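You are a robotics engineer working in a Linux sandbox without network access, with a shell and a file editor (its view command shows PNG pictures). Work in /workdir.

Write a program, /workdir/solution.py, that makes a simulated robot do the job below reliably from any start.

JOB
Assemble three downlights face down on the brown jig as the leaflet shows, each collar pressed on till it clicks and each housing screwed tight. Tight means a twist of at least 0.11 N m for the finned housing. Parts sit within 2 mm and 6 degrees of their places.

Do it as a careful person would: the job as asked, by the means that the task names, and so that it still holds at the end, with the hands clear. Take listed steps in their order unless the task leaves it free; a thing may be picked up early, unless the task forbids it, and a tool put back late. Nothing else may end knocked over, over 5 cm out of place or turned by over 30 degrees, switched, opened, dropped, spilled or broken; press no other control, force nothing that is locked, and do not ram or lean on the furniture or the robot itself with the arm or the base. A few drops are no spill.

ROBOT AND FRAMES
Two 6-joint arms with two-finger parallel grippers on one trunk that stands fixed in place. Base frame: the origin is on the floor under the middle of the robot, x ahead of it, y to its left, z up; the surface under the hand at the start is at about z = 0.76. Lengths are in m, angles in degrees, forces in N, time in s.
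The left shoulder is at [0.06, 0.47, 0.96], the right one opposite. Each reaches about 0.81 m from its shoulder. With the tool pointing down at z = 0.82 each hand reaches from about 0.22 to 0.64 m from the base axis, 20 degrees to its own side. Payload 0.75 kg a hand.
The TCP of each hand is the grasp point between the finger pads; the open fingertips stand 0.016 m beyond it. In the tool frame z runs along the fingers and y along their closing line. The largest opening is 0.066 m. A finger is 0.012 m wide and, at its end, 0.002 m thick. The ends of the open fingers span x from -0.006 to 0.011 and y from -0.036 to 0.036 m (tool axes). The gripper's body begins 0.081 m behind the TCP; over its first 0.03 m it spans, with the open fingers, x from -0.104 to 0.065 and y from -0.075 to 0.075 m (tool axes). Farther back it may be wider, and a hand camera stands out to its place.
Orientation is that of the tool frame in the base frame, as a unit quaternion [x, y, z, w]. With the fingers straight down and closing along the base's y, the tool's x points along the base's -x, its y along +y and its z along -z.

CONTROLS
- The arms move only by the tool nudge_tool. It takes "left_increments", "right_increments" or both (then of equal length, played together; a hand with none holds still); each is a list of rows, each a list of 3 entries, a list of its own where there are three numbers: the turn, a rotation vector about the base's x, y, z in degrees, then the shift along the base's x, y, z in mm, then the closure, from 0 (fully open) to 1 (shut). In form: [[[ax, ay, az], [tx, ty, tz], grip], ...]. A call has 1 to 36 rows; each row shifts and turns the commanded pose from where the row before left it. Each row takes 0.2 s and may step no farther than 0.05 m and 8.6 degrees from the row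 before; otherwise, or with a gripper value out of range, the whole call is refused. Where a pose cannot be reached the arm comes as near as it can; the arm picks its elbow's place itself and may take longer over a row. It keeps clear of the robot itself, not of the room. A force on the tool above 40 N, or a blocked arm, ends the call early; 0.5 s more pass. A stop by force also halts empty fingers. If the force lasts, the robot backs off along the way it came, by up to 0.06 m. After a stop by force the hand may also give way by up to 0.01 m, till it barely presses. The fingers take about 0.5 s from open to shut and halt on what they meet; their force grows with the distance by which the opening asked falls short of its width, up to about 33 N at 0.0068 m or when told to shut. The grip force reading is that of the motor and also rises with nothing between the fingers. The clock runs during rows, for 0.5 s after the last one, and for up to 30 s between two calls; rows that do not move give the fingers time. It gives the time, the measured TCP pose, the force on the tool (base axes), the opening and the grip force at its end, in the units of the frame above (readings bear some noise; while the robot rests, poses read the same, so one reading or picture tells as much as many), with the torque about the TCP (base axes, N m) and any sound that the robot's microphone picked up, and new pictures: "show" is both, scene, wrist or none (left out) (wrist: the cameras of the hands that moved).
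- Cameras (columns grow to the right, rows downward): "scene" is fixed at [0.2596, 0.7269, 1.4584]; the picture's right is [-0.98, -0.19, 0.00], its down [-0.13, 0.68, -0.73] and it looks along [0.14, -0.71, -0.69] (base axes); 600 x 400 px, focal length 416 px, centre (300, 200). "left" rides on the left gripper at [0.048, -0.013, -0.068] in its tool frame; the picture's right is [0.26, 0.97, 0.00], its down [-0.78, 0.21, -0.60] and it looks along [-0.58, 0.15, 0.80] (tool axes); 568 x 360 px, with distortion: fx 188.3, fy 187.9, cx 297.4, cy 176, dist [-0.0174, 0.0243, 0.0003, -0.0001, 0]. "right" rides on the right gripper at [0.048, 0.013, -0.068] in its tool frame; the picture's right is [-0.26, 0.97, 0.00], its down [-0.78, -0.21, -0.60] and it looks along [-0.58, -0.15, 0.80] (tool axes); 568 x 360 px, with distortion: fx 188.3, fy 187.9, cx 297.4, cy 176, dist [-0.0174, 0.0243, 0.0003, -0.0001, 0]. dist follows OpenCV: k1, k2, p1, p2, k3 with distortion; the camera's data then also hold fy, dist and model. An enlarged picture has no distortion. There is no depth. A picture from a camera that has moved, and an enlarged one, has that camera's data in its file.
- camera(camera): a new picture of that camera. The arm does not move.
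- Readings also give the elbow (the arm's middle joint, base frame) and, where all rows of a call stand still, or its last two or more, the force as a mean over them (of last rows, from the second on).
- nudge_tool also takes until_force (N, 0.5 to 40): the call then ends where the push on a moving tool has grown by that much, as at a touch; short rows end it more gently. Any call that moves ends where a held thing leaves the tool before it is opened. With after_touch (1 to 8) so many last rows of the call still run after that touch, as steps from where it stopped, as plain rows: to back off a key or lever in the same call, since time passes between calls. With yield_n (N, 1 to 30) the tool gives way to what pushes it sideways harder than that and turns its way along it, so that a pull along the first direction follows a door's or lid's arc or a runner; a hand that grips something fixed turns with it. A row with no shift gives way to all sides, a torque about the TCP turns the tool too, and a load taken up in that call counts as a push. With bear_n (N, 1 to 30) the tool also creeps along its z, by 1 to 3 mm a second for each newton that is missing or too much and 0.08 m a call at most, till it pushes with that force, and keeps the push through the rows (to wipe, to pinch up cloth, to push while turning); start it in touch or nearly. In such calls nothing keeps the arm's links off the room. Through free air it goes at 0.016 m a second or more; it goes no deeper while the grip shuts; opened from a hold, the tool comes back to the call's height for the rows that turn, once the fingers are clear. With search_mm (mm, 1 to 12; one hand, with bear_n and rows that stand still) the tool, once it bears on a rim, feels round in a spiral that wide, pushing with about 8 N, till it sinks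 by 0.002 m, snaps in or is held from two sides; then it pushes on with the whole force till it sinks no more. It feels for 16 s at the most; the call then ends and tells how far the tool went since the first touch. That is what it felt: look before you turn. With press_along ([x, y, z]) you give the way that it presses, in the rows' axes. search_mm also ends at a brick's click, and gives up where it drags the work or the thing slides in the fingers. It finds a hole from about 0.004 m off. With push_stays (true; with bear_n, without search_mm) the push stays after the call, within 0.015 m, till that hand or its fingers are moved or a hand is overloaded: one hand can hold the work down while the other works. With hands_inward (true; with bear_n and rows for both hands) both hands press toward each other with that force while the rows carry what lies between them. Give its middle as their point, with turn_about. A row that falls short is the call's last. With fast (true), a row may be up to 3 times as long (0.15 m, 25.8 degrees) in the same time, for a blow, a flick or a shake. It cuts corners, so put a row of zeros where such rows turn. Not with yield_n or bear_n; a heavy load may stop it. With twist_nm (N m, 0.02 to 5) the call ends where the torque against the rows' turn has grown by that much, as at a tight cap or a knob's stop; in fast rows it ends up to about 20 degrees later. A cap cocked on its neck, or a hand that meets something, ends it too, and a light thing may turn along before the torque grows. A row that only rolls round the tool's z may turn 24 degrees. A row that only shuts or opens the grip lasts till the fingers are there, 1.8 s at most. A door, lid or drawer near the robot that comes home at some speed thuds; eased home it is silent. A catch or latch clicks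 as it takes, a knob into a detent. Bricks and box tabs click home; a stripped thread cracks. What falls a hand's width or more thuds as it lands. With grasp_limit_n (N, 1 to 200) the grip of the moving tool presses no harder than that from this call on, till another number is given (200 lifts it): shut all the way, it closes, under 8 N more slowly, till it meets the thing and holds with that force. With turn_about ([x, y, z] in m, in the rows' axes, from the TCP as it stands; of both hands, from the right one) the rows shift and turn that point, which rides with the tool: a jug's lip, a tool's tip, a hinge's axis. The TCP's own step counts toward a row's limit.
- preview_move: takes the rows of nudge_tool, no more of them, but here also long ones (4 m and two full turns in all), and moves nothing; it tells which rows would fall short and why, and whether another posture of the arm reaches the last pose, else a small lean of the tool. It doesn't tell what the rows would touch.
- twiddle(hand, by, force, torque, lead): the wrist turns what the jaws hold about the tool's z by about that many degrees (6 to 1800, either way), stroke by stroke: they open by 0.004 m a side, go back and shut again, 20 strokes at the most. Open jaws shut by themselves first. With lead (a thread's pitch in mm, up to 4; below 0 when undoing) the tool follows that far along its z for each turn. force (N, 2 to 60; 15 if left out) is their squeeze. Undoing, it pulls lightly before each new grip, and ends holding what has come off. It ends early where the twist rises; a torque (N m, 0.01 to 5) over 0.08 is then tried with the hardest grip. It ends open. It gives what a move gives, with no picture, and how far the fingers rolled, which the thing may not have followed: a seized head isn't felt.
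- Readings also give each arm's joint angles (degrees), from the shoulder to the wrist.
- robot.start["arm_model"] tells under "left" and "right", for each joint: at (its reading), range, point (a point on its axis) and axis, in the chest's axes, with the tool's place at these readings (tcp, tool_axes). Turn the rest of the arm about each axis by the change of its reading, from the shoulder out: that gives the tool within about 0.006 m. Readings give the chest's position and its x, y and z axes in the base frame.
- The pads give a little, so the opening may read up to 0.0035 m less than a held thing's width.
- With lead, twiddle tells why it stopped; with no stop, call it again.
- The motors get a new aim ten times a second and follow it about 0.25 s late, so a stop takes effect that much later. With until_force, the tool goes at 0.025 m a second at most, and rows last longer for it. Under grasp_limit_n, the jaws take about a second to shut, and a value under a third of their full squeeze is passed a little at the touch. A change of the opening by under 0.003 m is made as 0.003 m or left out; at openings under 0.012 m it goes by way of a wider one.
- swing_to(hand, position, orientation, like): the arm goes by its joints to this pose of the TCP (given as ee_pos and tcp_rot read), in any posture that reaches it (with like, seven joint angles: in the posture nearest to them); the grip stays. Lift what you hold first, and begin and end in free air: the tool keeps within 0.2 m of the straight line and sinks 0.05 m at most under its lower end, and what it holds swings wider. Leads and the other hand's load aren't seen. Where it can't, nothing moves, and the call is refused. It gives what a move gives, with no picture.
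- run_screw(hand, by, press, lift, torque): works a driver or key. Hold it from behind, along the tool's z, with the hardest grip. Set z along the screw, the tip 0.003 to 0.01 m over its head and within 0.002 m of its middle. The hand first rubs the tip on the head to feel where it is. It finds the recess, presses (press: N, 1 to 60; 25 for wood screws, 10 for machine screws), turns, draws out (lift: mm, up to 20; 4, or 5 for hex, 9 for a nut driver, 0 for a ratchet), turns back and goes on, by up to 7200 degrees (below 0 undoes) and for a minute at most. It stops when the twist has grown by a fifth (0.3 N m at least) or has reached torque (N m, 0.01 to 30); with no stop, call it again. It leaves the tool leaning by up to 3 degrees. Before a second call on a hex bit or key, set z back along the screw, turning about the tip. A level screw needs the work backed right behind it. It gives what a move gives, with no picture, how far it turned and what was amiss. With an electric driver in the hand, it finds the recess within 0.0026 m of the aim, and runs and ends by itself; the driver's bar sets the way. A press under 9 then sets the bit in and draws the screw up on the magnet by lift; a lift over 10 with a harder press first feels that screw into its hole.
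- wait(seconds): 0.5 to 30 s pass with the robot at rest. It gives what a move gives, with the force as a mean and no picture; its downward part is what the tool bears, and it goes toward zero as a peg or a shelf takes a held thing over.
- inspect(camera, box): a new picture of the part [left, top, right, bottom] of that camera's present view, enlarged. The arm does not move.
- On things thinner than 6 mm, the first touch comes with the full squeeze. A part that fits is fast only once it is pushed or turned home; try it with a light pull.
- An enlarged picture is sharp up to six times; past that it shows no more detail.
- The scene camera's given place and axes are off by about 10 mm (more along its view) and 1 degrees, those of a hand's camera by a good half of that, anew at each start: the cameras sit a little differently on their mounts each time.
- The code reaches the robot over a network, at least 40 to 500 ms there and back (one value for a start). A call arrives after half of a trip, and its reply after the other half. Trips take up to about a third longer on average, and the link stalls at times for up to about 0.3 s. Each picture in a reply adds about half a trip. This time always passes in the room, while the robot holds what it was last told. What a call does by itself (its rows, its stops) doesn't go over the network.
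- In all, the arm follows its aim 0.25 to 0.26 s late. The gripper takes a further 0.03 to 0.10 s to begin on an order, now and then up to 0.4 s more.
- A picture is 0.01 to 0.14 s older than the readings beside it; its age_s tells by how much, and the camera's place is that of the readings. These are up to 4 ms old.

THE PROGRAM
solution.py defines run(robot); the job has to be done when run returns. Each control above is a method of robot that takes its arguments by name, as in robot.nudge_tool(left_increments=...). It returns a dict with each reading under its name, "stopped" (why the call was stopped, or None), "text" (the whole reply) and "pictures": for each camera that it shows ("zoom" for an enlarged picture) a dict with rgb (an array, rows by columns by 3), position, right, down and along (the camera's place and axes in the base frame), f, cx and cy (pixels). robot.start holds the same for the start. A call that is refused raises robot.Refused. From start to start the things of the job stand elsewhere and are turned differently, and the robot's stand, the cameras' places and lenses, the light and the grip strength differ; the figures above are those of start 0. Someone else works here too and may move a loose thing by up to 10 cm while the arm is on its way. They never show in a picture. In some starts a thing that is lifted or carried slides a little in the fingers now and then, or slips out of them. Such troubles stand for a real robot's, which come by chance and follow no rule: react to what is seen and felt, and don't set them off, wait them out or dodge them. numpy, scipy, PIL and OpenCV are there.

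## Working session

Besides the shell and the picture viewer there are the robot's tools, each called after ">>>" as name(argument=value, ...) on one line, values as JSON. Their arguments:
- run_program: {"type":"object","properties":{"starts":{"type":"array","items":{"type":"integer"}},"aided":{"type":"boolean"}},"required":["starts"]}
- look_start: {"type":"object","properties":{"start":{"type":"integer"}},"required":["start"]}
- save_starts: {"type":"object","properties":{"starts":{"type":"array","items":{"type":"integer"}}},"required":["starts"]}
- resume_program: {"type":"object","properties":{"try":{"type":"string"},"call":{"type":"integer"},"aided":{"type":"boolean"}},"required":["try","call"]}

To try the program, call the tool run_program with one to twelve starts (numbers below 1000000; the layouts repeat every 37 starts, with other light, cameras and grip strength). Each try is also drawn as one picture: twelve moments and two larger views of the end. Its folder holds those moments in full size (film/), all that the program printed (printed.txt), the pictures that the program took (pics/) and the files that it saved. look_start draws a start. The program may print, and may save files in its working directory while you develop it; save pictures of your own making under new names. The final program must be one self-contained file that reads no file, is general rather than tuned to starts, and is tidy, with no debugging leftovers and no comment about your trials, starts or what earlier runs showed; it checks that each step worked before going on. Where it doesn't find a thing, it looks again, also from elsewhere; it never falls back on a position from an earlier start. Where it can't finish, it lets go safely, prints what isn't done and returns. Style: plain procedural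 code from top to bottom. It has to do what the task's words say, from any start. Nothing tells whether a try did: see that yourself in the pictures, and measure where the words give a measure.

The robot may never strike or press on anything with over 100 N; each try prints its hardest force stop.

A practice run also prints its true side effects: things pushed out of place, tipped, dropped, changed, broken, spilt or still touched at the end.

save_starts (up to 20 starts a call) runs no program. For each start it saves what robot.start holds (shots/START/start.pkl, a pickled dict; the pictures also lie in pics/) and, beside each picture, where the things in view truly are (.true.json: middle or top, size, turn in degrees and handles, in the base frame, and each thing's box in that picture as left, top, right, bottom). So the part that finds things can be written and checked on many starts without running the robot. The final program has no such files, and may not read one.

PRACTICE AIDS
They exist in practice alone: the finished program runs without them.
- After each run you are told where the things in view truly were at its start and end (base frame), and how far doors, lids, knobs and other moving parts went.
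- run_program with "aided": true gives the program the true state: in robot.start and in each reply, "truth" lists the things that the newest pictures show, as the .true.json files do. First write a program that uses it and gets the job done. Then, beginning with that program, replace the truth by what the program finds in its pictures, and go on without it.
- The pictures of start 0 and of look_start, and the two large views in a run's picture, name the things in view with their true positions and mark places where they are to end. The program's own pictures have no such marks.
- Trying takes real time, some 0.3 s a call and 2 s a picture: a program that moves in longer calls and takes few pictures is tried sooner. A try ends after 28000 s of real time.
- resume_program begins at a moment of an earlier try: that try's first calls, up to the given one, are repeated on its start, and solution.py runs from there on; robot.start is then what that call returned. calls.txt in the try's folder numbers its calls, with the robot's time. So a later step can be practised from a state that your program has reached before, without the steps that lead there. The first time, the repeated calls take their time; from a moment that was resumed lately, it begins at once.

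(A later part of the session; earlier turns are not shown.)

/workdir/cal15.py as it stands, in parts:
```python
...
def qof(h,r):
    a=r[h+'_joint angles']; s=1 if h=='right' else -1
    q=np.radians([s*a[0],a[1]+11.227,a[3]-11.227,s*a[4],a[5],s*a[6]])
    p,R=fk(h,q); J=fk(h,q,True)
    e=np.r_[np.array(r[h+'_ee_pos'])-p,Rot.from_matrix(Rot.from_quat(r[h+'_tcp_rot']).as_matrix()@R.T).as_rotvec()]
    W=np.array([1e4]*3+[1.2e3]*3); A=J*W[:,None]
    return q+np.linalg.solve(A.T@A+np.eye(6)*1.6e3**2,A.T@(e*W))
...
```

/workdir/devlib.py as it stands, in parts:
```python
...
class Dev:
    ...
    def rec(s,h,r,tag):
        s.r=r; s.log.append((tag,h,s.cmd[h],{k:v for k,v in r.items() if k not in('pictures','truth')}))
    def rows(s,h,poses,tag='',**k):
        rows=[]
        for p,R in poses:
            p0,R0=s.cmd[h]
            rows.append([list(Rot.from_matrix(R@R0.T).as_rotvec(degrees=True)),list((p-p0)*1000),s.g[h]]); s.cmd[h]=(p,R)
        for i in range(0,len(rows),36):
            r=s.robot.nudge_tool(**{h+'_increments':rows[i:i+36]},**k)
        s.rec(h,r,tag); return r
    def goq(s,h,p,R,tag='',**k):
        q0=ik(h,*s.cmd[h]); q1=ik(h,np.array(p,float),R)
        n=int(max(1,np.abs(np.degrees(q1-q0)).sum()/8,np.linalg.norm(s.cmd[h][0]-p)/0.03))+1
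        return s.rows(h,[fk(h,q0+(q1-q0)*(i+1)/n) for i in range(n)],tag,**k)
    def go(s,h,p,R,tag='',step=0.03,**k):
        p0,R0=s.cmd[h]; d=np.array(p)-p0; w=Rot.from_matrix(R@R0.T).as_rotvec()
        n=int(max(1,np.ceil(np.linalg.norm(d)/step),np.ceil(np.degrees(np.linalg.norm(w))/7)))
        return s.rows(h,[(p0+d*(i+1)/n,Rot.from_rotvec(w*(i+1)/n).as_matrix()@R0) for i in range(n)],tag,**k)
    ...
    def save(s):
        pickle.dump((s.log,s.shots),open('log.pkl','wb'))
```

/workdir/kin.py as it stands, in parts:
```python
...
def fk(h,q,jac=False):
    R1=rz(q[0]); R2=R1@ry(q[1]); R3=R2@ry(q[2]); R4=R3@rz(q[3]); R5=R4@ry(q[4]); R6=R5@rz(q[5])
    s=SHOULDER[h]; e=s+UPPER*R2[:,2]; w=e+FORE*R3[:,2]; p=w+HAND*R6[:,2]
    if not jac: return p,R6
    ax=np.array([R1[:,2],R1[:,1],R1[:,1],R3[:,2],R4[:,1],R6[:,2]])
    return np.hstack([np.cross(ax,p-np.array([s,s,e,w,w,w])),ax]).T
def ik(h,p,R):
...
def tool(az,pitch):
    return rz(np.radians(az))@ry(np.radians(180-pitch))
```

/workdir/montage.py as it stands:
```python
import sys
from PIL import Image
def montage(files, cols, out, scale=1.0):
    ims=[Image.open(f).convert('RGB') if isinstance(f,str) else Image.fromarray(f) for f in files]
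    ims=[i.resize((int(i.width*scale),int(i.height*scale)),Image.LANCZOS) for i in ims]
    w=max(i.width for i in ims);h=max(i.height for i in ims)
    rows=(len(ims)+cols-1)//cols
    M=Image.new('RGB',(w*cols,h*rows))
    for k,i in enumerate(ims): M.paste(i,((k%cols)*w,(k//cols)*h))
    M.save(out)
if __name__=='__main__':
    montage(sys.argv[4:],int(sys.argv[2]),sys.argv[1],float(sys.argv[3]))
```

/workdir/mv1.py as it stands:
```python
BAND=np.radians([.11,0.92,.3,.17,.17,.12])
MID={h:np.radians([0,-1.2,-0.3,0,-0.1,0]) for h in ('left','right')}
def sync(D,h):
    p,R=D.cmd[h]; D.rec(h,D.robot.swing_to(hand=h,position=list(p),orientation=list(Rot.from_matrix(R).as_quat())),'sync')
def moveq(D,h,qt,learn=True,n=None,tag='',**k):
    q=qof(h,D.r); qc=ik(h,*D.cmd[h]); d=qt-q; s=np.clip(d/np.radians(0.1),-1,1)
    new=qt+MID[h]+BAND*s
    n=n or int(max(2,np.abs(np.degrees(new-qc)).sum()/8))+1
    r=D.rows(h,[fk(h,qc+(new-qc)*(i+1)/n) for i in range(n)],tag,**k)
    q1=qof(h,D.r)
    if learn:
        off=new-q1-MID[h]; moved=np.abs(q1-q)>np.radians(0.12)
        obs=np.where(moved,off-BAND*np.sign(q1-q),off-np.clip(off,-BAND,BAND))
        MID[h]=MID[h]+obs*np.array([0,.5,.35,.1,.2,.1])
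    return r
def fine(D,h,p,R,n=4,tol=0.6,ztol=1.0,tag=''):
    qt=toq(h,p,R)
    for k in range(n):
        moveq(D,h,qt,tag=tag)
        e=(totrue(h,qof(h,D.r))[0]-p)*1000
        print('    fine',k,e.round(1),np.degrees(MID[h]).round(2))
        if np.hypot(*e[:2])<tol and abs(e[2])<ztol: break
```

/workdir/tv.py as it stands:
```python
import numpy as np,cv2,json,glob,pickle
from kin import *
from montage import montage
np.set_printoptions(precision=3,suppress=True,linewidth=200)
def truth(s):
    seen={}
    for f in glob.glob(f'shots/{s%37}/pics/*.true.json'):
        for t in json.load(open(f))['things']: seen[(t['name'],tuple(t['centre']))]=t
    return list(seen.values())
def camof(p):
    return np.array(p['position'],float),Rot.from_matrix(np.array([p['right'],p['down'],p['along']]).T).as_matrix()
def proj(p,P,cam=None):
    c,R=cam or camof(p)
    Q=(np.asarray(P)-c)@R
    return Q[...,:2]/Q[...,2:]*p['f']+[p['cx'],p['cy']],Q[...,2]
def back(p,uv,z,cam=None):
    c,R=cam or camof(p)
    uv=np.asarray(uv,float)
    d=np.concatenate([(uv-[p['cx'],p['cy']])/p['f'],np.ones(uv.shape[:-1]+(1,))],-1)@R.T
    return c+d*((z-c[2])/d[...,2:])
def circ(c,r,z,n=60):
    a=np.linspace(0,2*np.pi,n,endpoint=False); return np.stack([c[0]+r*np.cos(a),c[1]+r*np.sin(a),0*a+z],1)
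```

```bash
cd /workdir; cat $(ls -d runs/0*_start15 | tail -1)/printed.txt
```

```text
ring
    fine 0 [1.3 0.2 0.9] [ 0.   -1.1  -0.29 -0.02 -0.07  0.02]
    fine 0 [ 0.2 -0.   0.8] [ 0.   -1.02 -0.36  0.16 -0.03 -0.18]
    fine 0 [ 0.6 -0.8  3.3] [ 0.   -0.77 -0.34 -0.   -0.08 -0.04]
    fine 1 [ 2.7 -1.5  3.1] [ 0.   -0.63 -0.34  0.49 -0.06 -0.54]
    fine 2 [ 2.  -1.3  2.7] [ 0.   -0.49 -0.34  0.79 -0.01 -0.96]
  width 0.0483 32.4
    fine 0 [ 0.2  1.1 -2.4] [ 0.   -1.02 -0.58  0.63 -0.05 -0.78]
    fine 0 [ 0.4  1.2 -2.1] [ 0.   -1.19 -0.47  0.55 -0.15 -0.66]
    fine 1 [-0.3  1.1 -2.9] [ 0.   -1.3  -0.51  0.51 -0.15 -0.61]
    fine 2 [ 0.2  0.5 -0.6] [ 0.   -1.32 -0.53  0.49 -0.15 -0.59]
    fine 3 [ 0.9  0.2 -0.1] [ 0.   -1.32 -0.55  0.47 -0.05 -0.56]
  down 785.5 [  1.06  -1.45 788.82] [0.9, -1.1, 2.9] None None
  down 782.5 [ -0.22   1.11 782.98] [-5.8, 8.0, 4.8] None None
  down 779.5 [  0.2   -0.55 783.27] [-3.5, 5.0, 4.9] None None
  down 776.5 [  0.07  -1.72 782.26] [-7.7, 8.3, 6.3] None None
  down 773.5 [  0.11  -3.18 780.82] [-2.7, 2.4, 8.7] None None
  down 770.5 [  0.21  -3.32 780.37] [-7.0, 9.0, 10.8] None None
  down 767.5 [  0.99  -3.32 779.55] [-6.4, 6.6, 13.7] None None
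  down 764.5 [  1.25  -3.4  778.21] [-4.9, 5.4, 16.1] None None
  down 761.5 [  1.72  -3.96 777.19] [-13.9, 16.6, 19.2] None None
  width 0.066 0.2
    fine 0 [ 1.   0.5 -0.8] [ 0.   -1.3  -0.45  0.44 -0.03 -0.49]
bowl
    fine 0 [-0.4  0.2  0.5] [ 0.   -1.04 -0.29  0.33 -0.18 -0.34]
    fine 0 [ 0.4 -0.5 -0. ] [ 0.   -1.09 -0.23  0.23 -0.22 -0.25]
    fine 0 [ 0.7  0.4 -0.1] [ 0.   -1.1  -0.22  0.07 -0.24 -0.11]
    fine 1 [ 0.8  0.5 -0.4] [ 0.   -1.1  -0.22  0.07 -0.21 -0.11]
    fine 2 [-0.3  1.1 -0.6] [ 0.   -1.1  -0.22  0.07 -0.25 -0.09]
  width 0.0305 33.7
    fine 0 [-0.  -0.8 -1.1] [ 0.   -1.21 -0.41  0.05 -0.19 -0.01]
    fine 0 [-0.  -0.9 -1.3] [ 0.   -1.35 -0.29  0.05 -0.2  -0.01]
    fine 1 [-1.2  0.2 -3. ] [ 0.   -1.49 -0.27  0.05 -0.23 -0.01]
    fine 2 [-0.5 -0.2 -0.9] [ 0.   -1.5  -0.39  0.05 -0.19 -0.01]
    fine 3 [-0.7 -0.5 -0.4] [ 0.   -1.5  -0.47  0.05 -0.12 -0.01]
  down 788.0 [  1.14  -2.13 791.04] [-4.7, 6.2, 1.1] None None
  down 785.0 [ -1.04   0.47 784.58] [-3.3, 2.4, 1.0] None None
  down 782.0 [ -0.31   0.73 781.8 ] [-7.0, 8.1, 2.4] None None
  down 779.0 [ -0.07   0.34 778.94] [-3.3, 4.4, 1.3] None None
  down 776.0 [ -1.02   1.47 774.73] [-6.8, 7.9, 1.7] None None
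  down 773.0 [ -0.24   0.28 774.46] [-1.7, 2.4, 5.3] None None
  down 770.0 [  0.11  -0.11 774.29] [-5.4, 7.4, 6.8] None None
  down 767.0 [  0.95  -0.51 773.96] [-4.8, 7.3, 9.4] None None
  down 764.0 [  1.84  -1.06 774.08] [-4.4, 6.4, 14.3] None None
  width 0.0505 0.0
    fine 0 [-0.1  1.6  0.3] [ 0.   -1.2  -0.72  0.03  0.06 -0.03]
lens
    fine 0 [-0.6  0.1  2.3] [ 0.   -1.18 -0.36  0.04 -0.12 -0.05]
    fine 0 [-0.8  0.4 -0.8] [ 0.   -1.15 -0.5   0.12 -0.01 -0.14]
    fine 0 [-0.   1.5  1.2] [ 0.   -1.05 -0.48  0.09 -0.16 -0.1 ]
    fine 1 [ 1.4 -0.7  1.2] [ 0.   -1.03 -0.44  0.07 -0.15 -0.07]
    fine 2 [ 1.3 -0.7  1.3] [ 0.   -1.03 -0.38  0.1  -0.15 -0.12]
  width 0.0255 32.8
    fine 0 [ 1.  -1.1 -0.4] [ 0.   -1.18 -0.57  0.13 -0.02 -0.18]
    fine 0 [ 0.3 -0.4  0.5] [ 0.   -1.31 -0.34  0.13 -0.15 -0.16]
    fine 1 [ 0.1  1.2 -2.3] [ 0.   -1.43 -0.3   0.07 -0.21 -0.1 ]
    fine 2 [ 0.2  0.3 -1.7] [ 0.   -1.53 -0.26  0.05 -0.23 -0.07]
    fine 3 [-0.   0.2  0.2] [ 0.   -1.52 -0.25  0.04 -0.24 -0.04]
  down 811.6 [ -1.02   0.33 812.13] [-2.2, 1.0, 2.5] None None
  down 808.6 [ -0.09   0.05 808.42] [-7.9, 9.2, 1.5] None None
  down 805.6 [ -0.44   0.16 804.84] [-3.2, 4.6, 0.9] None None
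  down 802.6 [ -0.66   0.7  801.33] [-7.7, 9.8, 1.5] None None
  down 799.6 [  0.41  -0.88 800.67] [1.2, -1.4, 4.2] None None
  down 796.6 [  0.53  -0.91 800.55] [-5.8, 7.7, 6.3] None None
  down 793.6 [  0.98  -1.39 800.5 ] [-5.9, 7.5, 9.2] None None
  down 790.6 [  2.81  -3.42 800.21] [1.3, -2.0, 11.7] None None
  down 787.6 [  2.86  -3.62 800.18] [-0.8, 1.3, 11.7] None None
  width 0.0403 0.1
    fine 0 [-0.2 -0.2 -0.4] [ 0.   -1.41 -0.4   0.08 -0.2  -0.06]
collar
    fine 0 [ 1.8 -0.   0.7] [ 0.   -1.23 -0.17 -0.02 -0.26  0.07]
    fine 0 [ 1.2 -1.3  1.1] [ 0.   -1.22 -0.08 -0.05 -0.34  0.12]
    fine 1 [ 0.2 -1.4 -0.3] [ 0.   -1.22 -0.1  -0.08 -0.34  0.15]
    fine 2 [ 0.8 -0.1 -0.1] [ 0.   -1.22 -0.1  -0.1  -0.23  0.15]
    fine 0 [-0.6 -0.2 -0.2] [ 0.   -1.18 -0.19 -0.11 -0.19  0.21]
  width 0.0362 32.6
    fine 0 [ 0.7  0.7 -2. ] [ 0.   -1.32 -0.36 -0.09 -0.18  0.21]
    fine 0 [ 0.1 -0.1  1. ] [ 0.   -1.25 -0.4  -0.08 -0.17  0.19]
    fine 1 [-0.3 -0.7 -2.3] [ 0.   -1.32 -0.45 -0.07 -0.16  0.16]
    fine 2 [ 0.5 -0.4 -1. ] [ 0.   -1.39 -0.42 -0.05 -0.16  0.13]
    fine 3 [-0.6  0.8  0.3] [ 0.   -1.36 -0.49 -0.08 -0.1   0.16]
  down 806.0 [  0.33  -0.17 806.66] [0.3, 0.3, 2.4] None None
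  down 803.0 [  0.04  -0.97 802.33] [-7.4, -9.4, 1.0] None None
  down 800.0 [  1.03   0.66 799.81] [-2.7, -3.8, 1.1] None None
  down 797.0 [ -0.32  -0.2  797.  ] [1.8, 1.8, 2.6] None None
  down 794.0 [  1.04   1.16 795.32] [-9.1, -10.0, 2.9] None None
  down 791.0 [  1.52   2.11 795.19] [0.3, 1.3, 8.3] None None
  down 788.0 [  1.88   2.59 794.88] [0.2, 1.0, 13.7] None None
  down 785.0 [  1.98   2.73 794.88] [-2.4, -2.8, 13.6] None None
  down 782.0 [  2.43   2.9  794.64] [-8.4, -9.1, 15.4] None None
  bear 5 [  1.55   1.75 794.68] [-4.9, -3.8, 7.3] None ['clock: 183.4']
  bear 10 [  2.57   2.86 794.8 ] [-2.4, -2.7, 13.5] None ['clock: 186.0']
  bear 15 [  3.86   3.79 794.48] [-5.9, -5.6, 16.5] None ['clock: 188.6']
  bear 20 [  3.95   4.1  793.11] [-9.6, -11.1, 22.2] None ['clock: 191.1', 'heard: snap']
  bear 25 [  5.32   5.65 790.77] [-9.9, -11.0, 26.2] None ['clock: 193.7']
  width 0.055 0.0
    fine 0 [-0.4 -0.8 -2.9] [ 0.   -1.37 -0.6  -0.05 -0.04  0.13]
led
    fine 0 [ 0.  -0.5  1.4] [ 0.   -1.2  -0.51 -0.06 -0.03  0.09]
    fine 0 [1.  0.6 0.8] [ 0.   -1.22 -0.42 -0.06 -0.06  0.08]
    fine 1 [0.9 0.6 0.6] [ 0.   -1.22 -0.36 -0.06 -0.07  0.12]
    fine 2 [0.7 0.4 0.5] [ 0.   -1.22 -0.3  -0.06 -0.07  0.14]
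    fine 0 [1.4 0.2 0.9] [ 0.   -1.21 -0.25 -0.03 -0.08  0.16]
    fine 1 [ 0.3 -0.7  0.3] [ 0.   -1.21 -0.23 -0.02 -0.17  0.12]
  width 0.0288 32.9
    fine 0 [-0.   0.8 -1.1] [ 0.   -1.16 -0.5  -0.02 -0.14  0.12]
    fine 0 [ 1.  -0.2  0.2] [ 0.   -1.2  -0.44  0.01 -0.15  0.1 ]
    fine 1 [-0.9 -0.4 -1.3] [ 0.   -1.2  -0.51  0.   -0.15  0.1 ]
    fine 2 [-0.4  0.  -0.9] [ 0.   -1.2  -0.58 -0.01 -0.08  0.1 ]
  down 824.0 [  0.85   0.19 823.21] [-2.2, -2.0, 1.2] None None
  down 821.0 [  0.15   0.38 820.43] [1.1, 2.1, 3.2] None None
  down 818.0 [ -0.49  -0.45 815.92] [-1.8, -2.9, 2.2] None None
  down 815.0 [ -0.37   0.79 816.12] [0.9, 1.8, 0.0] None None
  down 812.0 [  0.06   0.79 812.61] [-0.3, 1.2, 2.3] None None
  down 809.0 [ -0.35   0.51 811.05] [-3.4, -3.5, 4.0] None None
  down 806.0 [  1.     1.37 811.03] [-0.6, -1.4, 7.7] None None
  down 803.0 [  1.56   1.72 810.88] [-4.7, -5.6, 9.8] None None
  down 800.0 [  2.27   2.78 811.01] [-3.0, -4.0, 11.9] None None
  width 0.0447 0.1
    fine 0 [-0.5 -0.1 -1.8] [ 0.   -1.33 -0.58  0.01 -0.03  0.11]
```

```bash
cd /workdir; cat > t9.py <<'E'
from tv import *
log,shots=pickle.load(open('runs/016_start15/log.pkl','rb'))
ims=[s[2]['rgb'] for s in shots if s[0].split('_')[1] in('shut','hover18','down','after')]
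montage(ims,4,'v/a.png',0.85)
E
python3 t9.py
```

```text
(no output)
```

View /workdir/v/a.png

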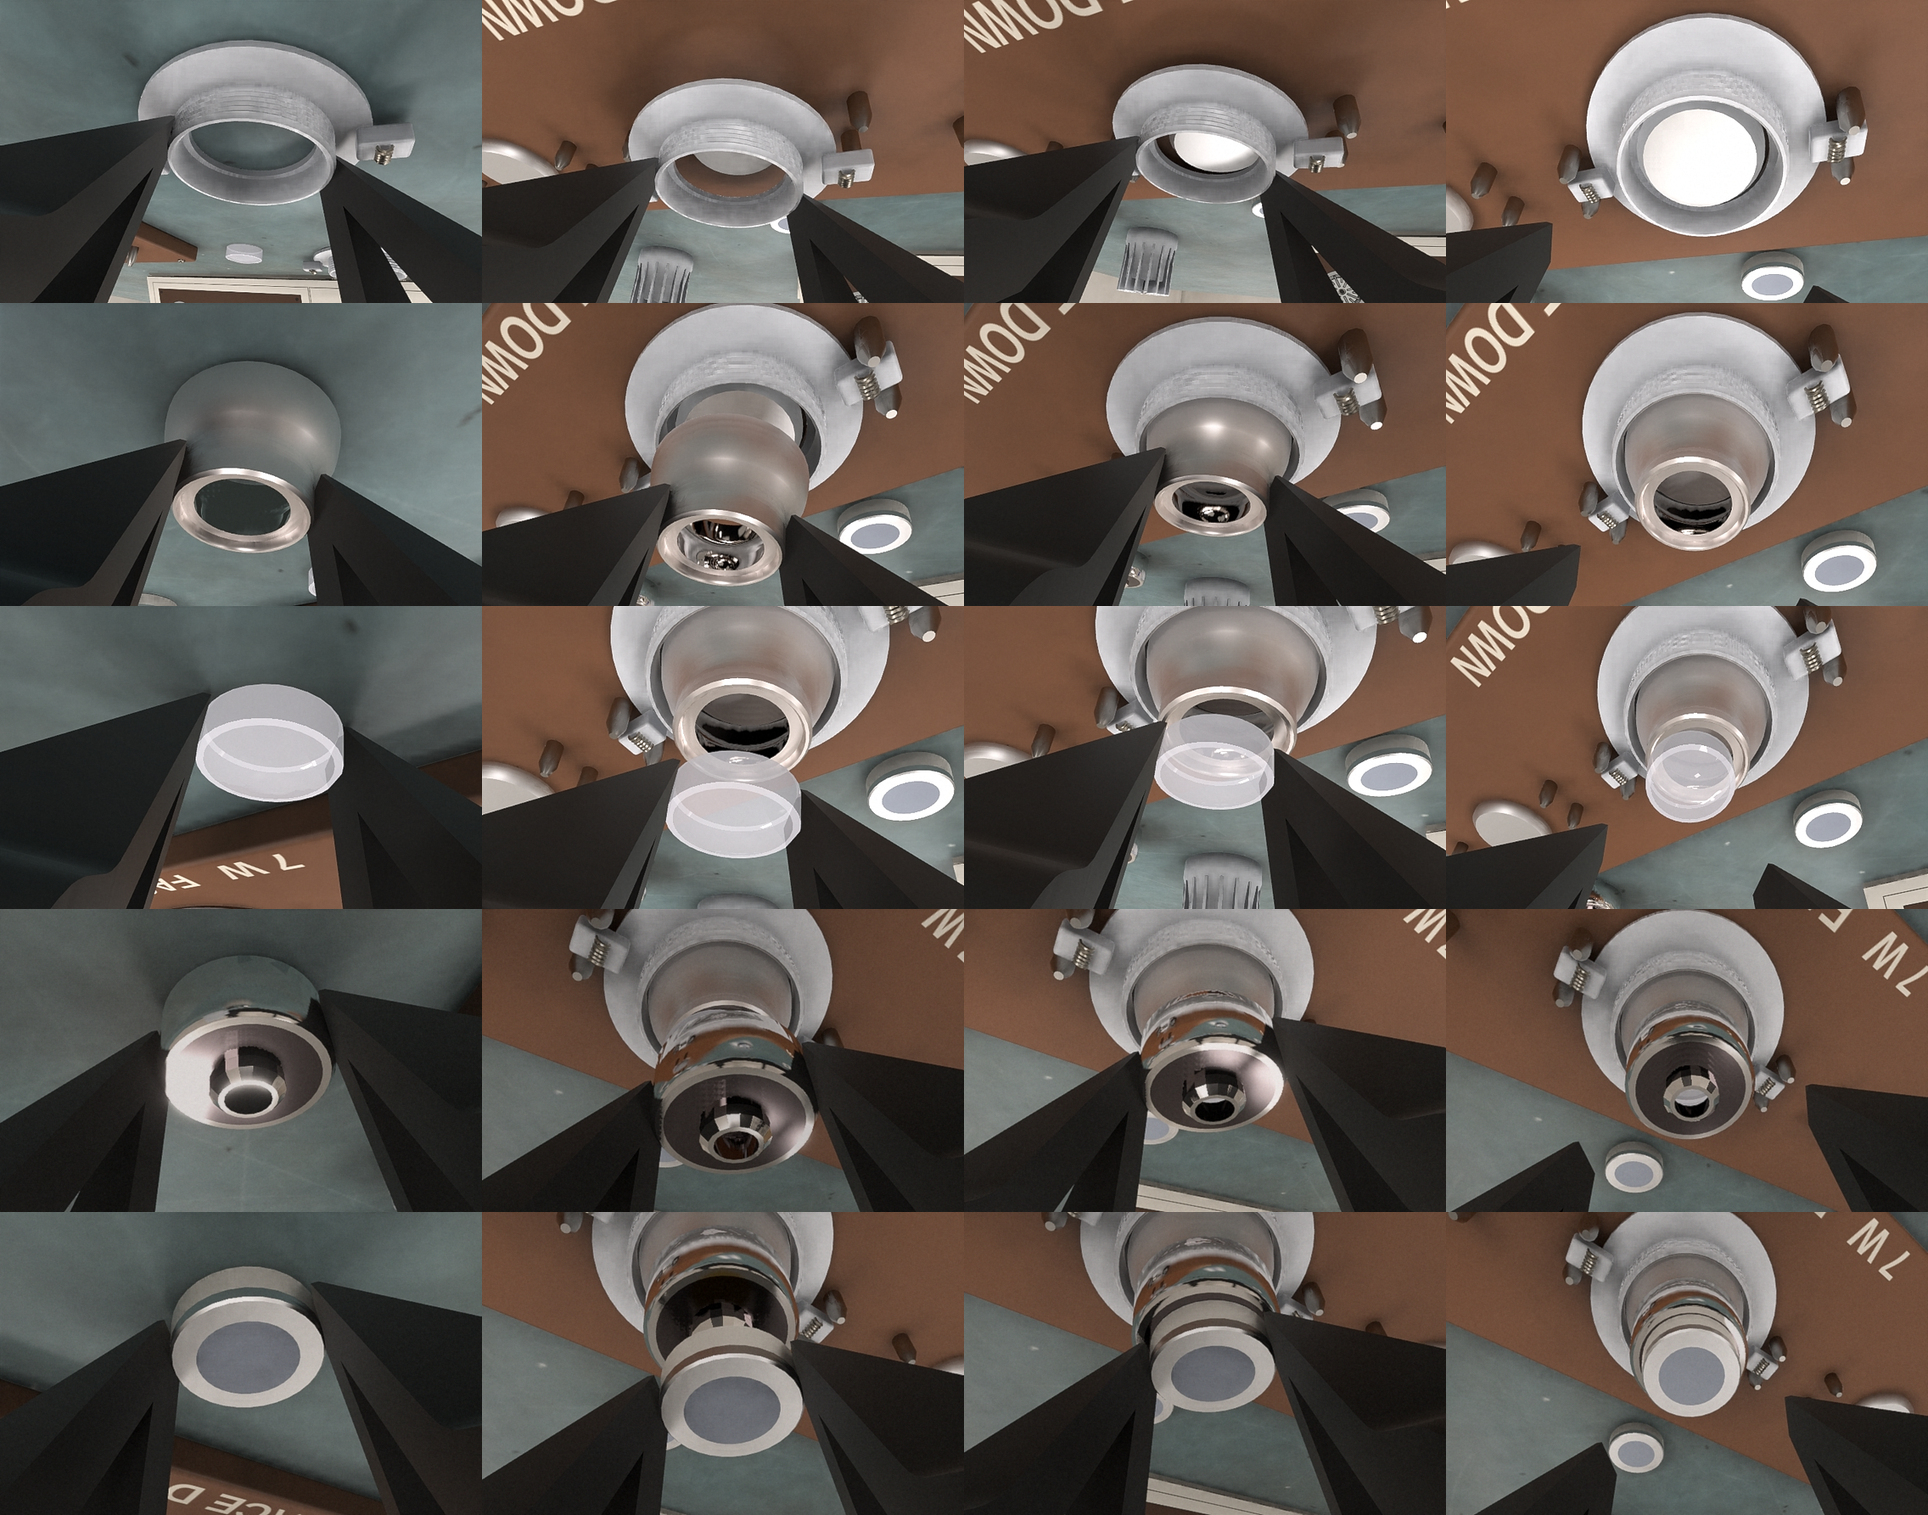

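```bash
cd /workdir; cat kin.py devlib.py cal15.py mv1.py > solution.py; cat >> solution.py <<'E'
def run(robot):
    np.set_printoptions(suppress=True,linewidth=250,precision=2)
    D=Dev(robot); h='right'
    D.goq('left',[0.3,0.4,1.0],tool(0,0))
    P,R=np.array([0.46,-0.08,0.85]),tool(45,12)
    D.goq(h,P,R); sync(D,h)
    def show(tag):
        q=qof(h,D.r); p,Rr=fk(h,q); c=D.cmd[h]
        print(tag.ljust(8),'e',np.degrees(ik(h,*c)-q),'cart',(p-c[0])*1000,Rot.from_matrix(Rr@c[1].T).as_rotvec(degrees=True))
    for k in range(8):
        D.go(h,P+[-0.02,0.01,0.03],R,step=0.01); D.go(h,P,R,step=0.006); show('AB')
        D.rec(h,robot.wait(seconds=12),'w'); show('   wait')
    for step in (0.2,0.4,0.8,1.6):
        d=np.array([-0.9,-0.2,-0.35])/1000*step
        D.go(h,P-d/step*30,R); D.go(h,P,R,step=0.006)
        for k in range(16):
            D.rows(h,[(D.cmd[h][0]+d,R)]); show('s%g'%step)
    D.save()
E
```

```text
(no output)
```

>>> run_program(starts=[15])

```text
start 15: the program ran to its end; ended at 195 s after 99 calls; force stops 0; side effects: none; picture: runs/017_start15/film.png
truly, at the start (base frame, m): trim ring middle [0.289, 0.279, 0.766], turned 74.0 degrees; small bowl middle [0.296, 0.081, 0.773], turned 134.0 degrees; led module middle [0.552, -0.006, 0.765], turned 39.0 degrees; trim ring middle [0.412, 0.255, 0.766], turned -102.0 degrees; small bowl middle [0.425, 0.366, 0.773], turned -161.0 degrees; spot lens middle [0.382, 0.054, 0.765], turned -64.0 degrees; led module middle [0.367, -0.06, 0.765], turned 172.0 degrees; trim ring middle [0.563, 0.266, 0.766], turned -89.0 degrees; small bowl middle [0.573, 0.383, 0.773], turned -26.0 degrees; spot lens middle [0.327, -0.159, 0.765], turned -34.0 degrees; led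 module middle [0.43, -0.274, 0.765], turned -158.0 degrees; small collar middle [0.549, -0.166, 0.771], turned -20.0 degrees; finned housing middle [0.289, -0.4, 0.791], turned 50.0 degrees; small collar middle [0.595, -0.317, 0.771], turned 66.0 degrees; finned housing middle [0.388, -0.356, 0.791], turned -172.0 degrees; small collar middle [0.499, -0.25, 0.771], turned -84.0 degrees
truly, at the end (base frame, m): trim ring middle [0.289, 0.279, 0.766], turned 74.0 degrees; small bowl middle [0.296, 0.081, 0.773], turned 134.0 degrees; led module middle [0.552, -0.006, 0.765], turned 39.0 degrees; trim ring middle [0.412, 0.255, 0.766], turned -102.0 degrees; small bowl middle [0.425, 0.366, 0.773], turned -161.0 degrees; spot lens middle [0.382, 0.054, 0.765], turned -64.0 degrees; led module middle [0.367, -0.06, 0.765], turned 172.0 degrees; trim ring middle [0.563, 0.266, 0.766], turned -89.0 degrees; small bowl middle [0.573, 0.383, 0.773], turned -26.0 degrees; spot lens middle [0.327, -0.159, 0.765], turned -34.0 degrees; led module middle [0.43, -0.274, 0.765], turned -158.0 degrees; small collar middle [0.549, -0.166, 0.771], turned -20.0 degrees; small collar middle [0.595, -0.317, 0.771], turned 66.0 degrees; finned housing middle [0.388, -0.356, 0.791], turned -172.0 degrees; small collar middle [0.499, -0.25, 0.771], turned -84.0 degrees; finned housing middle [0.636, -0.139, 0.791], turned -79.0 degrees
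4  0.99 -0.2  -0.74  0.36] cart [ -1.22  -3.33 -22.41] [-1.72  1.93  0.06]
s0.8     e [ 0.22 -2.8   1.03 -0.22 -0.77  0.4 ] cart [ -1.12  -3.16 -21.85] [-1.69  1.9   0.09]
s0.8     e [ 0.19 -2.69  0.88 -0.21 -0.72  0.36] cart [ -1.61  -3.28 -21.58] [-1.68  1.9   0.08]
s0.8     e [ 0.23 -2.69  0.82 -0.22 -0.66  0.4 ] cart [ -1.4   -3.62 -21.8 ] [-1.68  1.89  0.08]
s0.8     e [ 0.24 -2.77  0.86 -0.25 -0.61  0.44] cart [ -1.25  -3.49 -22.34] [-1.67  1.9   0.1 ]
s0.8     e [ 0.24 -2.78  1.   -0.23 -0.74  0.41] cart [ -1.06  -3.29 -21.75] [-1.68  1.9   0.07]
s0.8     e [ 0.2  -2.72  0.8  -0.23 -0.6   0.36] cart [ -1.64  -3.4  -22.14] [-1.67  1.9   0.06]
s0.8     e [ 0.25 -2.72  0.77 -0.24 -0.6   0.41] cart [ -1.47  -3.78 -22.23] [-1.69  1.92  0.06]
s0.8     e [ 0.28 -2.76  0.81 -0.26 -0.58  0.46] cart [ -1.1   -3.88 -22.33] [-1.67  1.9   0.06]
s0.8     e [ 0.31 -2.81  0.9  -0.28 -0.62  0.4 ] cart [ -0.84  -3.82 -22.4 ] [-1.66  1.93 -0.02]
s1.6     e [ 0.24 -2.77  0.78 -0.23 -0.62  0.41] cart [ -1.6   -3.79 -22.96] [-1.72  1.97  0.09]
s1.6     e [ 0.25 -2.9   0.97 -0.26 -0.69  0.42] cart [ -1.24  -3.52 -23.26] [-1.72  2.    0.07]
s1.6     e [ 0.24 -2.8   0.76 -0.21 -0.58  0.41] cart [ -1.59  -3.9  -23.21] [-1.75  1.96  0.08]
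s1.6     e [ 0.26 -2.89  1.03 -0.24 -0.68  0.45] cart [ -0.8   -3.35 -22.66] [-1.68  1.91  0.08]
s1.6     e [ 0.29 -2.92  1.02 -0.24 -0.64  0.45] cart [ -0.62  -3.54 -22.96] [-1.68  1.91  0.06]
s1.6     e [ 0.33 -2.82  1.05 -0.26 -0.77  0.47] cart [ -0.4   -3.77 -21.83] [-1.67  1.91  0.03]
s1.6     e [ 0.3  -2.9   0.97 -0.28 -0.61  0.47] cart [ -0.7   -3.61 -22.86] [-1.66  1.93  0.04]
s1.6     e [ 0.32 -2.78  0.95 -0.29 -0.7   0.48] cart [ -0.68  -3.87 -21.91] [-1.66  1.92  0.03]
s1.6     e [ 0.38 -2.94  1.19 -0.3  -0.8   0.5 ] cart [  0.14  -3.78 -22.1 ] [-1.67  1.94 -0.02]
s1.6     e [ 0.38 -2.88  0.97 -0.22 -0.66  0.49] cart [ -0.18  -4.34 -22.58] [-1.73  1.9   0.01]
s1.6     e [ 0.37 -2.83  0.85 -0.24 -0.54  0.49] cart [ -0.36  -4.42 -22.66] [-1.7   1.88  0.01]
s1.6     e [ 0.42 -2.98  1.07 -0.26 -0.62  0.57] cart [  0.36  -4.19 -22.85] [-1.7   1.88  0.04]
s1.6     e [ 0.4  -2.83  0.8  -0.26 -0.51  0.51] cart [ -0.36  -4.61 -22.73] [-1.7   1.89 -0.01]
s1.6     e [ 0.41 -2.91  0.98 -0.3  -0.65  0.59] cart [ -0.12  -4.4  -22.64] [-1.73  1.93  0.04]
s1.6     e [ 0.31 -2.95  1.13 -0.26 -0.63  0.48] cart [ -0.06  -3.24 -22.13] [-1.64  1.82  0.04]
s1.6     e [ 0.29 -2.87  1.08 -0.27 -0.7   0.48] cart [ -0.48  -3.32 -21.65] [-1.68  1.86  0.06]
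```

```bash
cd /workdir; cat $(ls -d runs/0*_start15 | tail -1)/printed.txt
```

```text
AB       e [-0.01 -0.43 -0.47 -0.   -0.54  0.23] cart [-3.81 -3.54 -7.17] [-1.03  1.    0.24]
   wait  e [ 0.03 -0.6  -0.27 -0.01 -0.44  0.25] cart [-2.81 -3.07 -7.69] [-0.95  0.92  0.21]
AB       e [-0.07 -0.49 -0.36 -0.01 -0.73  0.21] cart [-4.39 -3.29 -7.29] [-1.13  1.12  0.27]
   wait  e [-0.03 -0.69 -0.   -0.03 -0.6   0.23] cart [-2.75 -2.11 -7.18] [-0.92  0.92  0.25]
AB       e [-0.07 -0.52 -0.38 -0.03 -0.54  0.21] cart [-4.08 -2.88 -7.57] [-1.01  1.03  0.27]
   wait  e [-0.   -0.74 -0.13 -0.02 -0.44  0.24] cart [-2.69 -2.5  -8.24] [-0.93  0.92  0.23]
AB       e [-0.1  -0.62 -0.13 -0.02 -0.62  0.14] cart [-3.58 -2.08 -7.17] [-0.96  0.97  0.23]
   wait  e [-0.06 -0.89  0.04 -0.02 -0.44  0.22] cart [-2.62 -1.7  -8.71] [-0.92  0.9   0.27]
AB       e [-0.09 -0.67 -0.05 -0.01 -0.53  0.1 ] cart [-3.06 -1.7  -7.1 ] [-0.87  0.88  0.19]
   wait  e [-0.06 -0.87  0.05 -0.   -0.43  0.11] cart [-2.49 -1.58 -8.41] [-0.88  0.87  0.17]
AB       e [-0.08 -0.91  0.11  0.   -0.76  0.14] cart [-3.28 -2.16 -8.79] [-1.11  1.1   0.22]
   wait  e [-0.07 -1.1   0.44  0.   -0.64  0.15] cart [-1.92 -0.98 -8.69] [-0.93  0.91  0.21]
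AB       e [-0.08 -0.95  0.32 -0.01 -0.67  0.14] cart [-2.36 -1.14 -7.95] [-0.93  0.92  0.22]
   wait  e [-0.06 -1.14  0.44 -0.   -0.54  0.22] cart [-1.66 -0.85 -9.03] [-0.89  0.86  0.27]
AB       e [ 0.05 -1.13  0.45 -0.03 -0.8   0.32] cart [-1.55 -2.1  -9.03] [-1.05  1.03  0.25]
   wait  e [ 0.09 -1.31  0.71 -0.01 -0.64  0.33] cart [-0.16 -1.29 -9.27] [-0.9   0.85  0.24]
s0.2     e [ 0.33 -2.99  1.19 -0.24 -0.77  0.49] cart [ -0.14  -3.54 -23.04] [-1.69  1.94  0.07]
s0.2     e [ 0.27 -3.    1.15 -0.24 -0.72  0.41] cart [ -0.56  -3.25 -23.32] [-1.69  1.95  0.04]
s0.2     e [ 0.26 -2.98  1.16 -0.21 -0.71  0.46] cart [ -0.5   -3.11 -23.05] [-1.68  1.9   0.12]
s0.2     e [ 0.26 -2.99  1.21 -0.22 -0.76  0.47] cart [ -0.39  -3.05 -22.9 ] [-1.68  1.9   0.12]
s0.2     e [ 0.27 -3.01  1.28 -0.22 -0.8   0.48] cart [ -0.21  -3.01 -22.74] [-1.68  1.9   0.12]
s0.2     e [ 0.22 -2.98  1.21 -0.23 -0.78  0.39] cart [ -0.77  -2.77 -22.78] [-1.68  1.92  0.08]
s0.2     e [ 0.23 -2.97  1.2  -0.22 -0.77  0.4 ] cart [ -0.67  -2.82 -22.7 ] [-1.67  1.91  0.09]
s0.2     e [ 0.2  -2.97  1.14 -0.24 -0.75  0.4 ] cart [ -1.14  -2.78 -23.08] [-1.69  1.96  0.11]
s0.2     e [ 0.21 -2.96  1.18 -0.24 -0.79  0.43] cart [ -0.98  -2.75 -22.76] [-1.69  1.94  0.13]
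s0.2     e [ 0.21 -2.95  1.18 -0.23 -0.78  0.44] cart [ -0.89  -2.72 -22.58] [-1.67  1.92  0.14]
s0.2     e [ 0.18 -2.94  1.06 -0.23 -0.73  0.35] cart [ -1.46  -2.86 -23.16] [-1.71  1.97  0.08]
s0.2     e [ 0.19 -2.94  1.1  -0.23 -0.76  0.36] cart [ -1.31  -2.84 -22.92] [-1.7   1.97  0.08]
s0.2     e [ 0.19 -2.94  1.15 -0.24 -0.81  0.37] cart [ -1.19  -2.78 -22.68] [-1.7   1.97  0.09]
s0.2     e [ 0.18 -2.96  1.21 -0.18 -0.85  0.38] cart [ -1.    -2.74 -22.52] [-1.74  1.92  0.13]
s0.2     e [ 0.18 -2.94  1.22 -0.14 -0.85  0.39] cart [ -0.91  -2.74 -22.36] [-1.75  1.88  0.15]
s0.2     e [ 0.15 -2.94  1.09 -0.18 -0.73  0.31] cart [ -1.43  -2.63 -22.94] [-1.72  1.92  0.09]
s0.4     e [ 0.16 -3.01  1.14 -0.22 -0.71  0.42] cart [ -1.26  -2.55 -23.47] [-1.71  1.94  0.17]
s0.4     e [ 0.19 -2.95  1.01 -0.23 -0.68  0.45] cart [ -1.47  -3.03 -23.55] [-1.73  1.98  0.16]
s0.4     e [ 0.21 -2.99  1.12 -0.23 -0.71  0.47] cart [ -1.03  -2.88 -23.31] [-1.71  1.94  0.17]
s0.4     e [ 0.2  -3.    1.11 -0.24 -0.75  0.4 ] cart [ -1.21  -2.95 -23.45] [-1.72  1.99  0.1 ]
s0.4     e [ 0.22 -3.02  1.19 -0.24 -0.79  0.44] cart [ -0.91  -2.91 -23.22] [-1.72  1.97  0.12]
s0.4     e [ 0.18 -3.04  1.19 -0.24 -0.76  0.36] cart [ -1.18  -2.63 -23.42] [-1.71  1.98  0.09]
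s0.4     e [ 0.16 -3.03  1.14 -0.17 -0.73  0.29] cart [ -1.3   -2.67 -23.53] [-1.75  1.95  0.07]
s0.4     e [ 0.17 -3.05  1.24 -0.18 -0.81  0.31] cart [ -1.04  -2.6  -23.24] [-1.75  1.95  0.07]
s0.4     e [ 0.16 -2.93  0.98 -0.2  -0.68  0.33] cart [ -1.64  -3.02 -23.45] [-1.75  1.97  0.09]
s0.4     e [ 0.17 -2.82  0.98 -0.19 -0.77  0.35] cart [ -1.62  -3.1  -22.39] [-1.74  1.94  0.1 ]
s0.4     e [ 0.18 -2.86  1.09 -0.19 -0.85  0.37] cart [ -1.34  -3.   -22.17] [-1.74  1.94  0.1 ]
s0.4     e [ 0.19 -2.87  0.86 -0.2  -0.6   0.39] cart [ -1.6   -3.37 -23.35] [-1.74  1.94  0.11]
s0.4     e [ 0.18 -2.86  0.85 -0.2  -0.59  0.33] cart [ -1.72  -3.28 -23.29] [-1.72  1.94  0.07]
s0.4     e [ 0.2  -2.83  0.88 -0.2  -0.61  0.36] cart [ -1.46  -3.31 -22.89] [-1.71  1.91  0.08]
s0.4     e [ 0.21 -2.83  0.9  -0.21 -0.61  0.38] cart [ -1.36  -3.3  -22.81] [-1.7   1.9   0.08]
s0.4     e [ 0.16 -2.81  0.91 -0.19 -0.68  0.31] cart [ -1.71  -3.09 -22.54] [-1.72  1.92  0.07]
s0.8     e [ 0.14 -2.83  0.87 -0.23 -0.61  0.37] cart [ -1.97  -2.86 -23.11] [-1.68  1.94  0.13]
s0.8     e [ 0.19 -2.79  0.77 -0.24 -0.61  0.42] cart [ -1.97  -3.51 -23.23] [-1.73  1.98  0.13]
s0.8     e [ 0.17 -2.85  0.78 -0.24 -0.59  0.36] cart [ -2.1   -3.36 -23.7 ] [-1.74  2.01  0.09]
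s0.8     e [ 0.2  -2.87  0.84 -0.26 -0.62  0.4 ] cart [ -1.8   -3.44 -23.6 ] [-1.73  2.01  0.1 ]
s0.8     e [ 0.16 -2.79  0.86 -0.19 -0.68  0.34] cart [ -1.88  -3.26 -22.72] [-1.75  1.95  0.1 ]
s0.8     e [ 0.2  -2.86  1.06 -0.2  -0.81  0.39] cart [ -1.29  -3.14 -22.36] [-1.74  1.94  0.11]
s0.8     e [ 0.22 -2.84  0.99 -0.2  -0.74  0.36] cart [ -1.22  -3.33 -22.41] [-1.72  1.93  0.06]
s0.8     e [ 0.22 -2.8   1.03 -0.22 -0.77  0.4 ] cart [ -1.12  -3.16 -21.85] [-1.69  1.9   0.09]
s0.8     e [ 0.19 -2.69  0.88 -0.21 -0.72  0.36] cart [ -1.61  -3.28 -21.58] [-1.68  1.9   0.08]
s0.8     e [ 0.23 -2.69  0.82 -0.22 -0.66  0.4 ] cart [ -1.4   -3.62 -21.8 ] [-1.68  1.89  0.08]
s0.8     e [ 0.24 -2.77  0.86 -0.25 -0.61  0.44] cart [ -1.25  -3.49 -22.34] [-1.67  1.9   0.1 ]
s0.8     e [ 0.24 -2.78  1.   -0.23 -0.74  0.41] cart [ -1.06  -3.29 -21.75] [-1.68  1.9   0.07]
s0.8     e [ 0.2  -2.72  0.8  -0.23 -0.6   0.36] cart [ -1.64  -3.4  -22.14] [-1.67  1.9   0.06]
s0.8     e [ 0.25 -2.72  0.77 -0.24 -0.6   0.41] cart [ -1.47  -3.78 -22.23] [-1.69  1.92  0.06]
s0.8     e [ 0.28 -2.76  0.81 -0.26 -0.58  0.46] cart [ -1.1   -3.88 -22.33] [-1.67  1.9   0.06]
s0.8     e [ 0.31 -2.81  0.9  -0.28 -0.62  0.4 ] cart [ -0.84  -3.82 -22.4 ] [-1.66  1.93 -0.02]
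s1.6     e [ 0.24 -2.77  0.78 -0.23 -0.62  0.41] cart [ -1.6   -3.79 -22.96] [-1.72  1.97  0.09]
s1.6     e [ 0.25 -2.9   0.97 -0.26 -0.69  0.42] cart [ -1.24  -3.52 -23.26] [-1.72  2.    0.07]
s1.6     e [ 0.24 -2.8   0.76 -0.21 -0.58  0.41] cart [ -1.59  -3.9  -23.21] [-1.75  1.96  0.08]
s1.6     e [ 0.26 -2.89  1.03 -0.24 -0.68  0.45] cart [ -0.8   -3.35 -22.66] [-1.68  1.91  0.08]
s1.6     e [ 0.29 -2.92  1.02 -0.24 -0.64  0.45] cart [ -0.62  -3.54 -22.96] [-1.68  1.91  0.06]
s1.6     e [ 0.33 -2.82  1.05 -0.26 -0.77  0.47] cart [ -0.4   -3.77 -21.83] [-1.67  1.91  0.03]
s1.6     e [ 0.3  -2.9   0.97 -0.28 -0.61  0.47] cart [ -0.7   -3.61 -22.86] [-1.66  1.93  0.04]
s1.6     e [ 0.32 -2.78  0.95 -0.29 -0.7   0.48] cart [ -0.68  -3.87 -21.91] [-1.66  1.92  0.03]
s1.6     e [ 0.38 -2.94  1.19 -0.3  -0.8   0.5 ] cart [  0.14  -3.78 -22.1 ] [-1.67  1.94 -0.02]
s1.6     e [ 0.38 -2.88  0.97 -0.22 -0.66  0.49] cart [ -0.18  -4.34 -22.58] [-1.73  1.9   0.01]
s1.6     e [ 0.37 -2.83  0.85 -0.24 -0.54  0.49] cart [ -0.36  -4.42 -22.66] [-1.7   1.88  0.01]
s1.6     e [ 0.42 -2.98  1.07 -0.26 -0.62  0.57] cart [  0.36  -4.19 -22.85] [-1.7   1.88  0.04]
s1.6     e [ 0.4  -2.83  0.8  -0.26 -0.51  0.51] cart [ -0.36  -4.61 -22.73] [-1.7   1.89 -0.01]
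s1.6     e [ 0.41 -2.91  0.98 -0.3  -0.65  0.59] cart [ -0.12  -4.4  -22.64] [-1.73  1.93  0.04]
s1.6     e [ 0.31 -2.95  1.13 -0.26 -0.63  0.48] cart [ -0.06  -3.24 -22.13] [-1.64  1.82  0.04]
s1.6     e [ 0.29 -2.87  1.08 -0.27 -0.7   0.48] cart [ -0.48  -3.32 -21.65] [-1.68  1.86  0.06]
```

```bash
cd /workdir; cat kin.py devlib.py cal15.py mv1.py > solution.py; cat >> solution.py <<'E'
def run(robot):
    np.set_printoptions(suppress=True,linewidth=250,precision=2)
    D=Dev(robot); h='right'
    D.goq('left',[0.3,0.4,1.0],tool(0,0))
    P,R=np.array([0.36,-0.2,0.90]),tool(45,0)
    D.goq(h,P,R); sync(D,h)
    def go(turn,shift,n):
        a=fk(h,qof(h,D.r)); D.r=robot.nudge_tool(right_increments=[[turn,shift,0]]*n); b=fk(h,qof(h,D.r))
        print(turn,shift,n,(b[0]-a[0])*1000/n,Rot.from_matrix(b[1]@a[1].T).as_rotvec(degrees=True)/n*10)
    go([0,0,1],[0,0,0],3)
    for t in (0.04,0.14,0.26,0.44): go([0,0,t],[0,0,0],36)
    go([0,0,0],[-1,1,0],10)
    for t in (0.04,0.14,0.26,0.44): go([0,0,0],[-t,t,0],36)
    print(robot.preview_move(right_increments=[[[0,0,.123],[.123,.456,0],0]]*3)['text'])
E
```

```text
(no output)
```

>>> run_program(starts=[15])

```text
start 15: the program ran to its end; ended at 76 s after 14 calls; force stops 0; side effects: none; picture: runs/018_start15/film.png
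truly, at the start (base frame, m): trim ring middle [0.289, 0.279, 0.766], turned 74.0 degrees; small bowl middle [0.296, 0.081, 0.773], turned 134.0 degrees; led module middle [0.552, -0.006, 0.765], turned 39.0 degrees; trim ring middle [0.412, 0.255, 0.766], turned -102.0 degrees; small bowl middle [0.425, 0.366, 0.773], turned -161.0 degrees; spot lens middle [0.382, 0.054, 0.765], turned -64.0 degrees; led module middle [0.367, -0.06, 0.765], turned 172.0 degrees; trim ring middle [0.563, 0.266, 0.766], turned -89.0 degrees; small bowl middle [0.573, 0.383, 0.773], turned -26.0 degrees; spot lens middle [0.327, -0.159, 0.765], turned -34.0 degrees; led module middle [0.43, -0.274, 0.765], turned -158.0 degrees; small collar middle [0.549, -0.166, 0.771], turned -20.0 degrees; finned housing middle [0.289, -0.4, 0.791], turned 50.0 degrees; small collar middle [0.595, -0.317, 0.771], turned 66.0 degrees; finned housing middle [0.388, -0.356, 0.791], turned -172.0 degrees; small collar middle [0.499, -0.25, 0.771], turned -84.0 degrees
truly, at the end (base frame, m): trim ring middle [0.289, 0.279, 0.766], turned 74.0 degrees; small bowl middle [0.296, 0.081, 0.773], turned 134.0 degrees; led module middle [0.552, -0.006, 0.765], turned 39.0 degrees; trim ring middle [0.412, 0.255, 0.766], turned -102.0 degrees; small bowl middle [0.425, 0.366, 0.773], turned -161.0 degrees; led module middle [0.367, -0.06, 0.765], turned 172.0 degrees; trim ring middle [0.563, 0.266, 0.766], turned -89.0 degrees; small bowl middle [0.573, 0.383, 0.773], turned -26.0 degrees; spot lens middle [0.327, -0.159, 0.765], turned -34.0 degrees; led module middle [0.43, -0.274, 0.765], turned -158.0 degrees; small collar middle [0.549, -0.166, 0.771], turned -20.0 degrees; small collar middle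 [0.595, -0.317, 0.771], turned 66.0 degrees; finned housing middle [0.388, -0.356, 0.791], turned -172.0 degrees; small collar middle [0.499, -0.25, 0.771], turned -84.0 degrees; finned housing middle [0.636, -0.139, 0.791], turned -79.0 degrees
[0, 0, 1] [0, 0, 0] 3 [-0.33  0.22 -0.24] [-0.18 -0.42 10.77]
[0, 0, 0.04] [0, 0, 0] 36 [-0.04 -0.02 -0.01] [-0.04  0.1   0.4 ]
[0, 0, 0.14] [0, 0, 0] 36 [ 0.02 -0.   -0.01] [ 0.02 -0.06  1.3 ]
[0, 0, 0.26] [0, 0, 0] 36 [-0.01 -0.   -0.01] [0.03 0.04 2.76]
[0, 0, 0.44] [0, 0, 0] 36 [-0.01 -0.01 -0.  ] [0.04 0.08 4.35]
[0, 0, 0] [-1, 1, 0] 10 [-0.84  0.92  0.02] [-0.01 -0.04 -0.01]
[0, 0, 0] [-0.04, 0.04, 0] 36 [-0.01  0.01 -0.  ] [-0.    0.01  0.02]
[0, 0, 0] [-0.14, 0.14, 0] 36 [-0.09  0.09 -0.01] [ 0.01  0.   -0.02]
[0, 0, 0] [-0.26, 0.26, 0] 36 [-0.31  0.31  0.  ] [ 0.   -0.01  0.  ]
[0, 0, 0] [-0.44, 0.44, 0] 36 [-0.42  0.39  0.  ] [ 0.   -0.02  0.01]
every row is in reach
```

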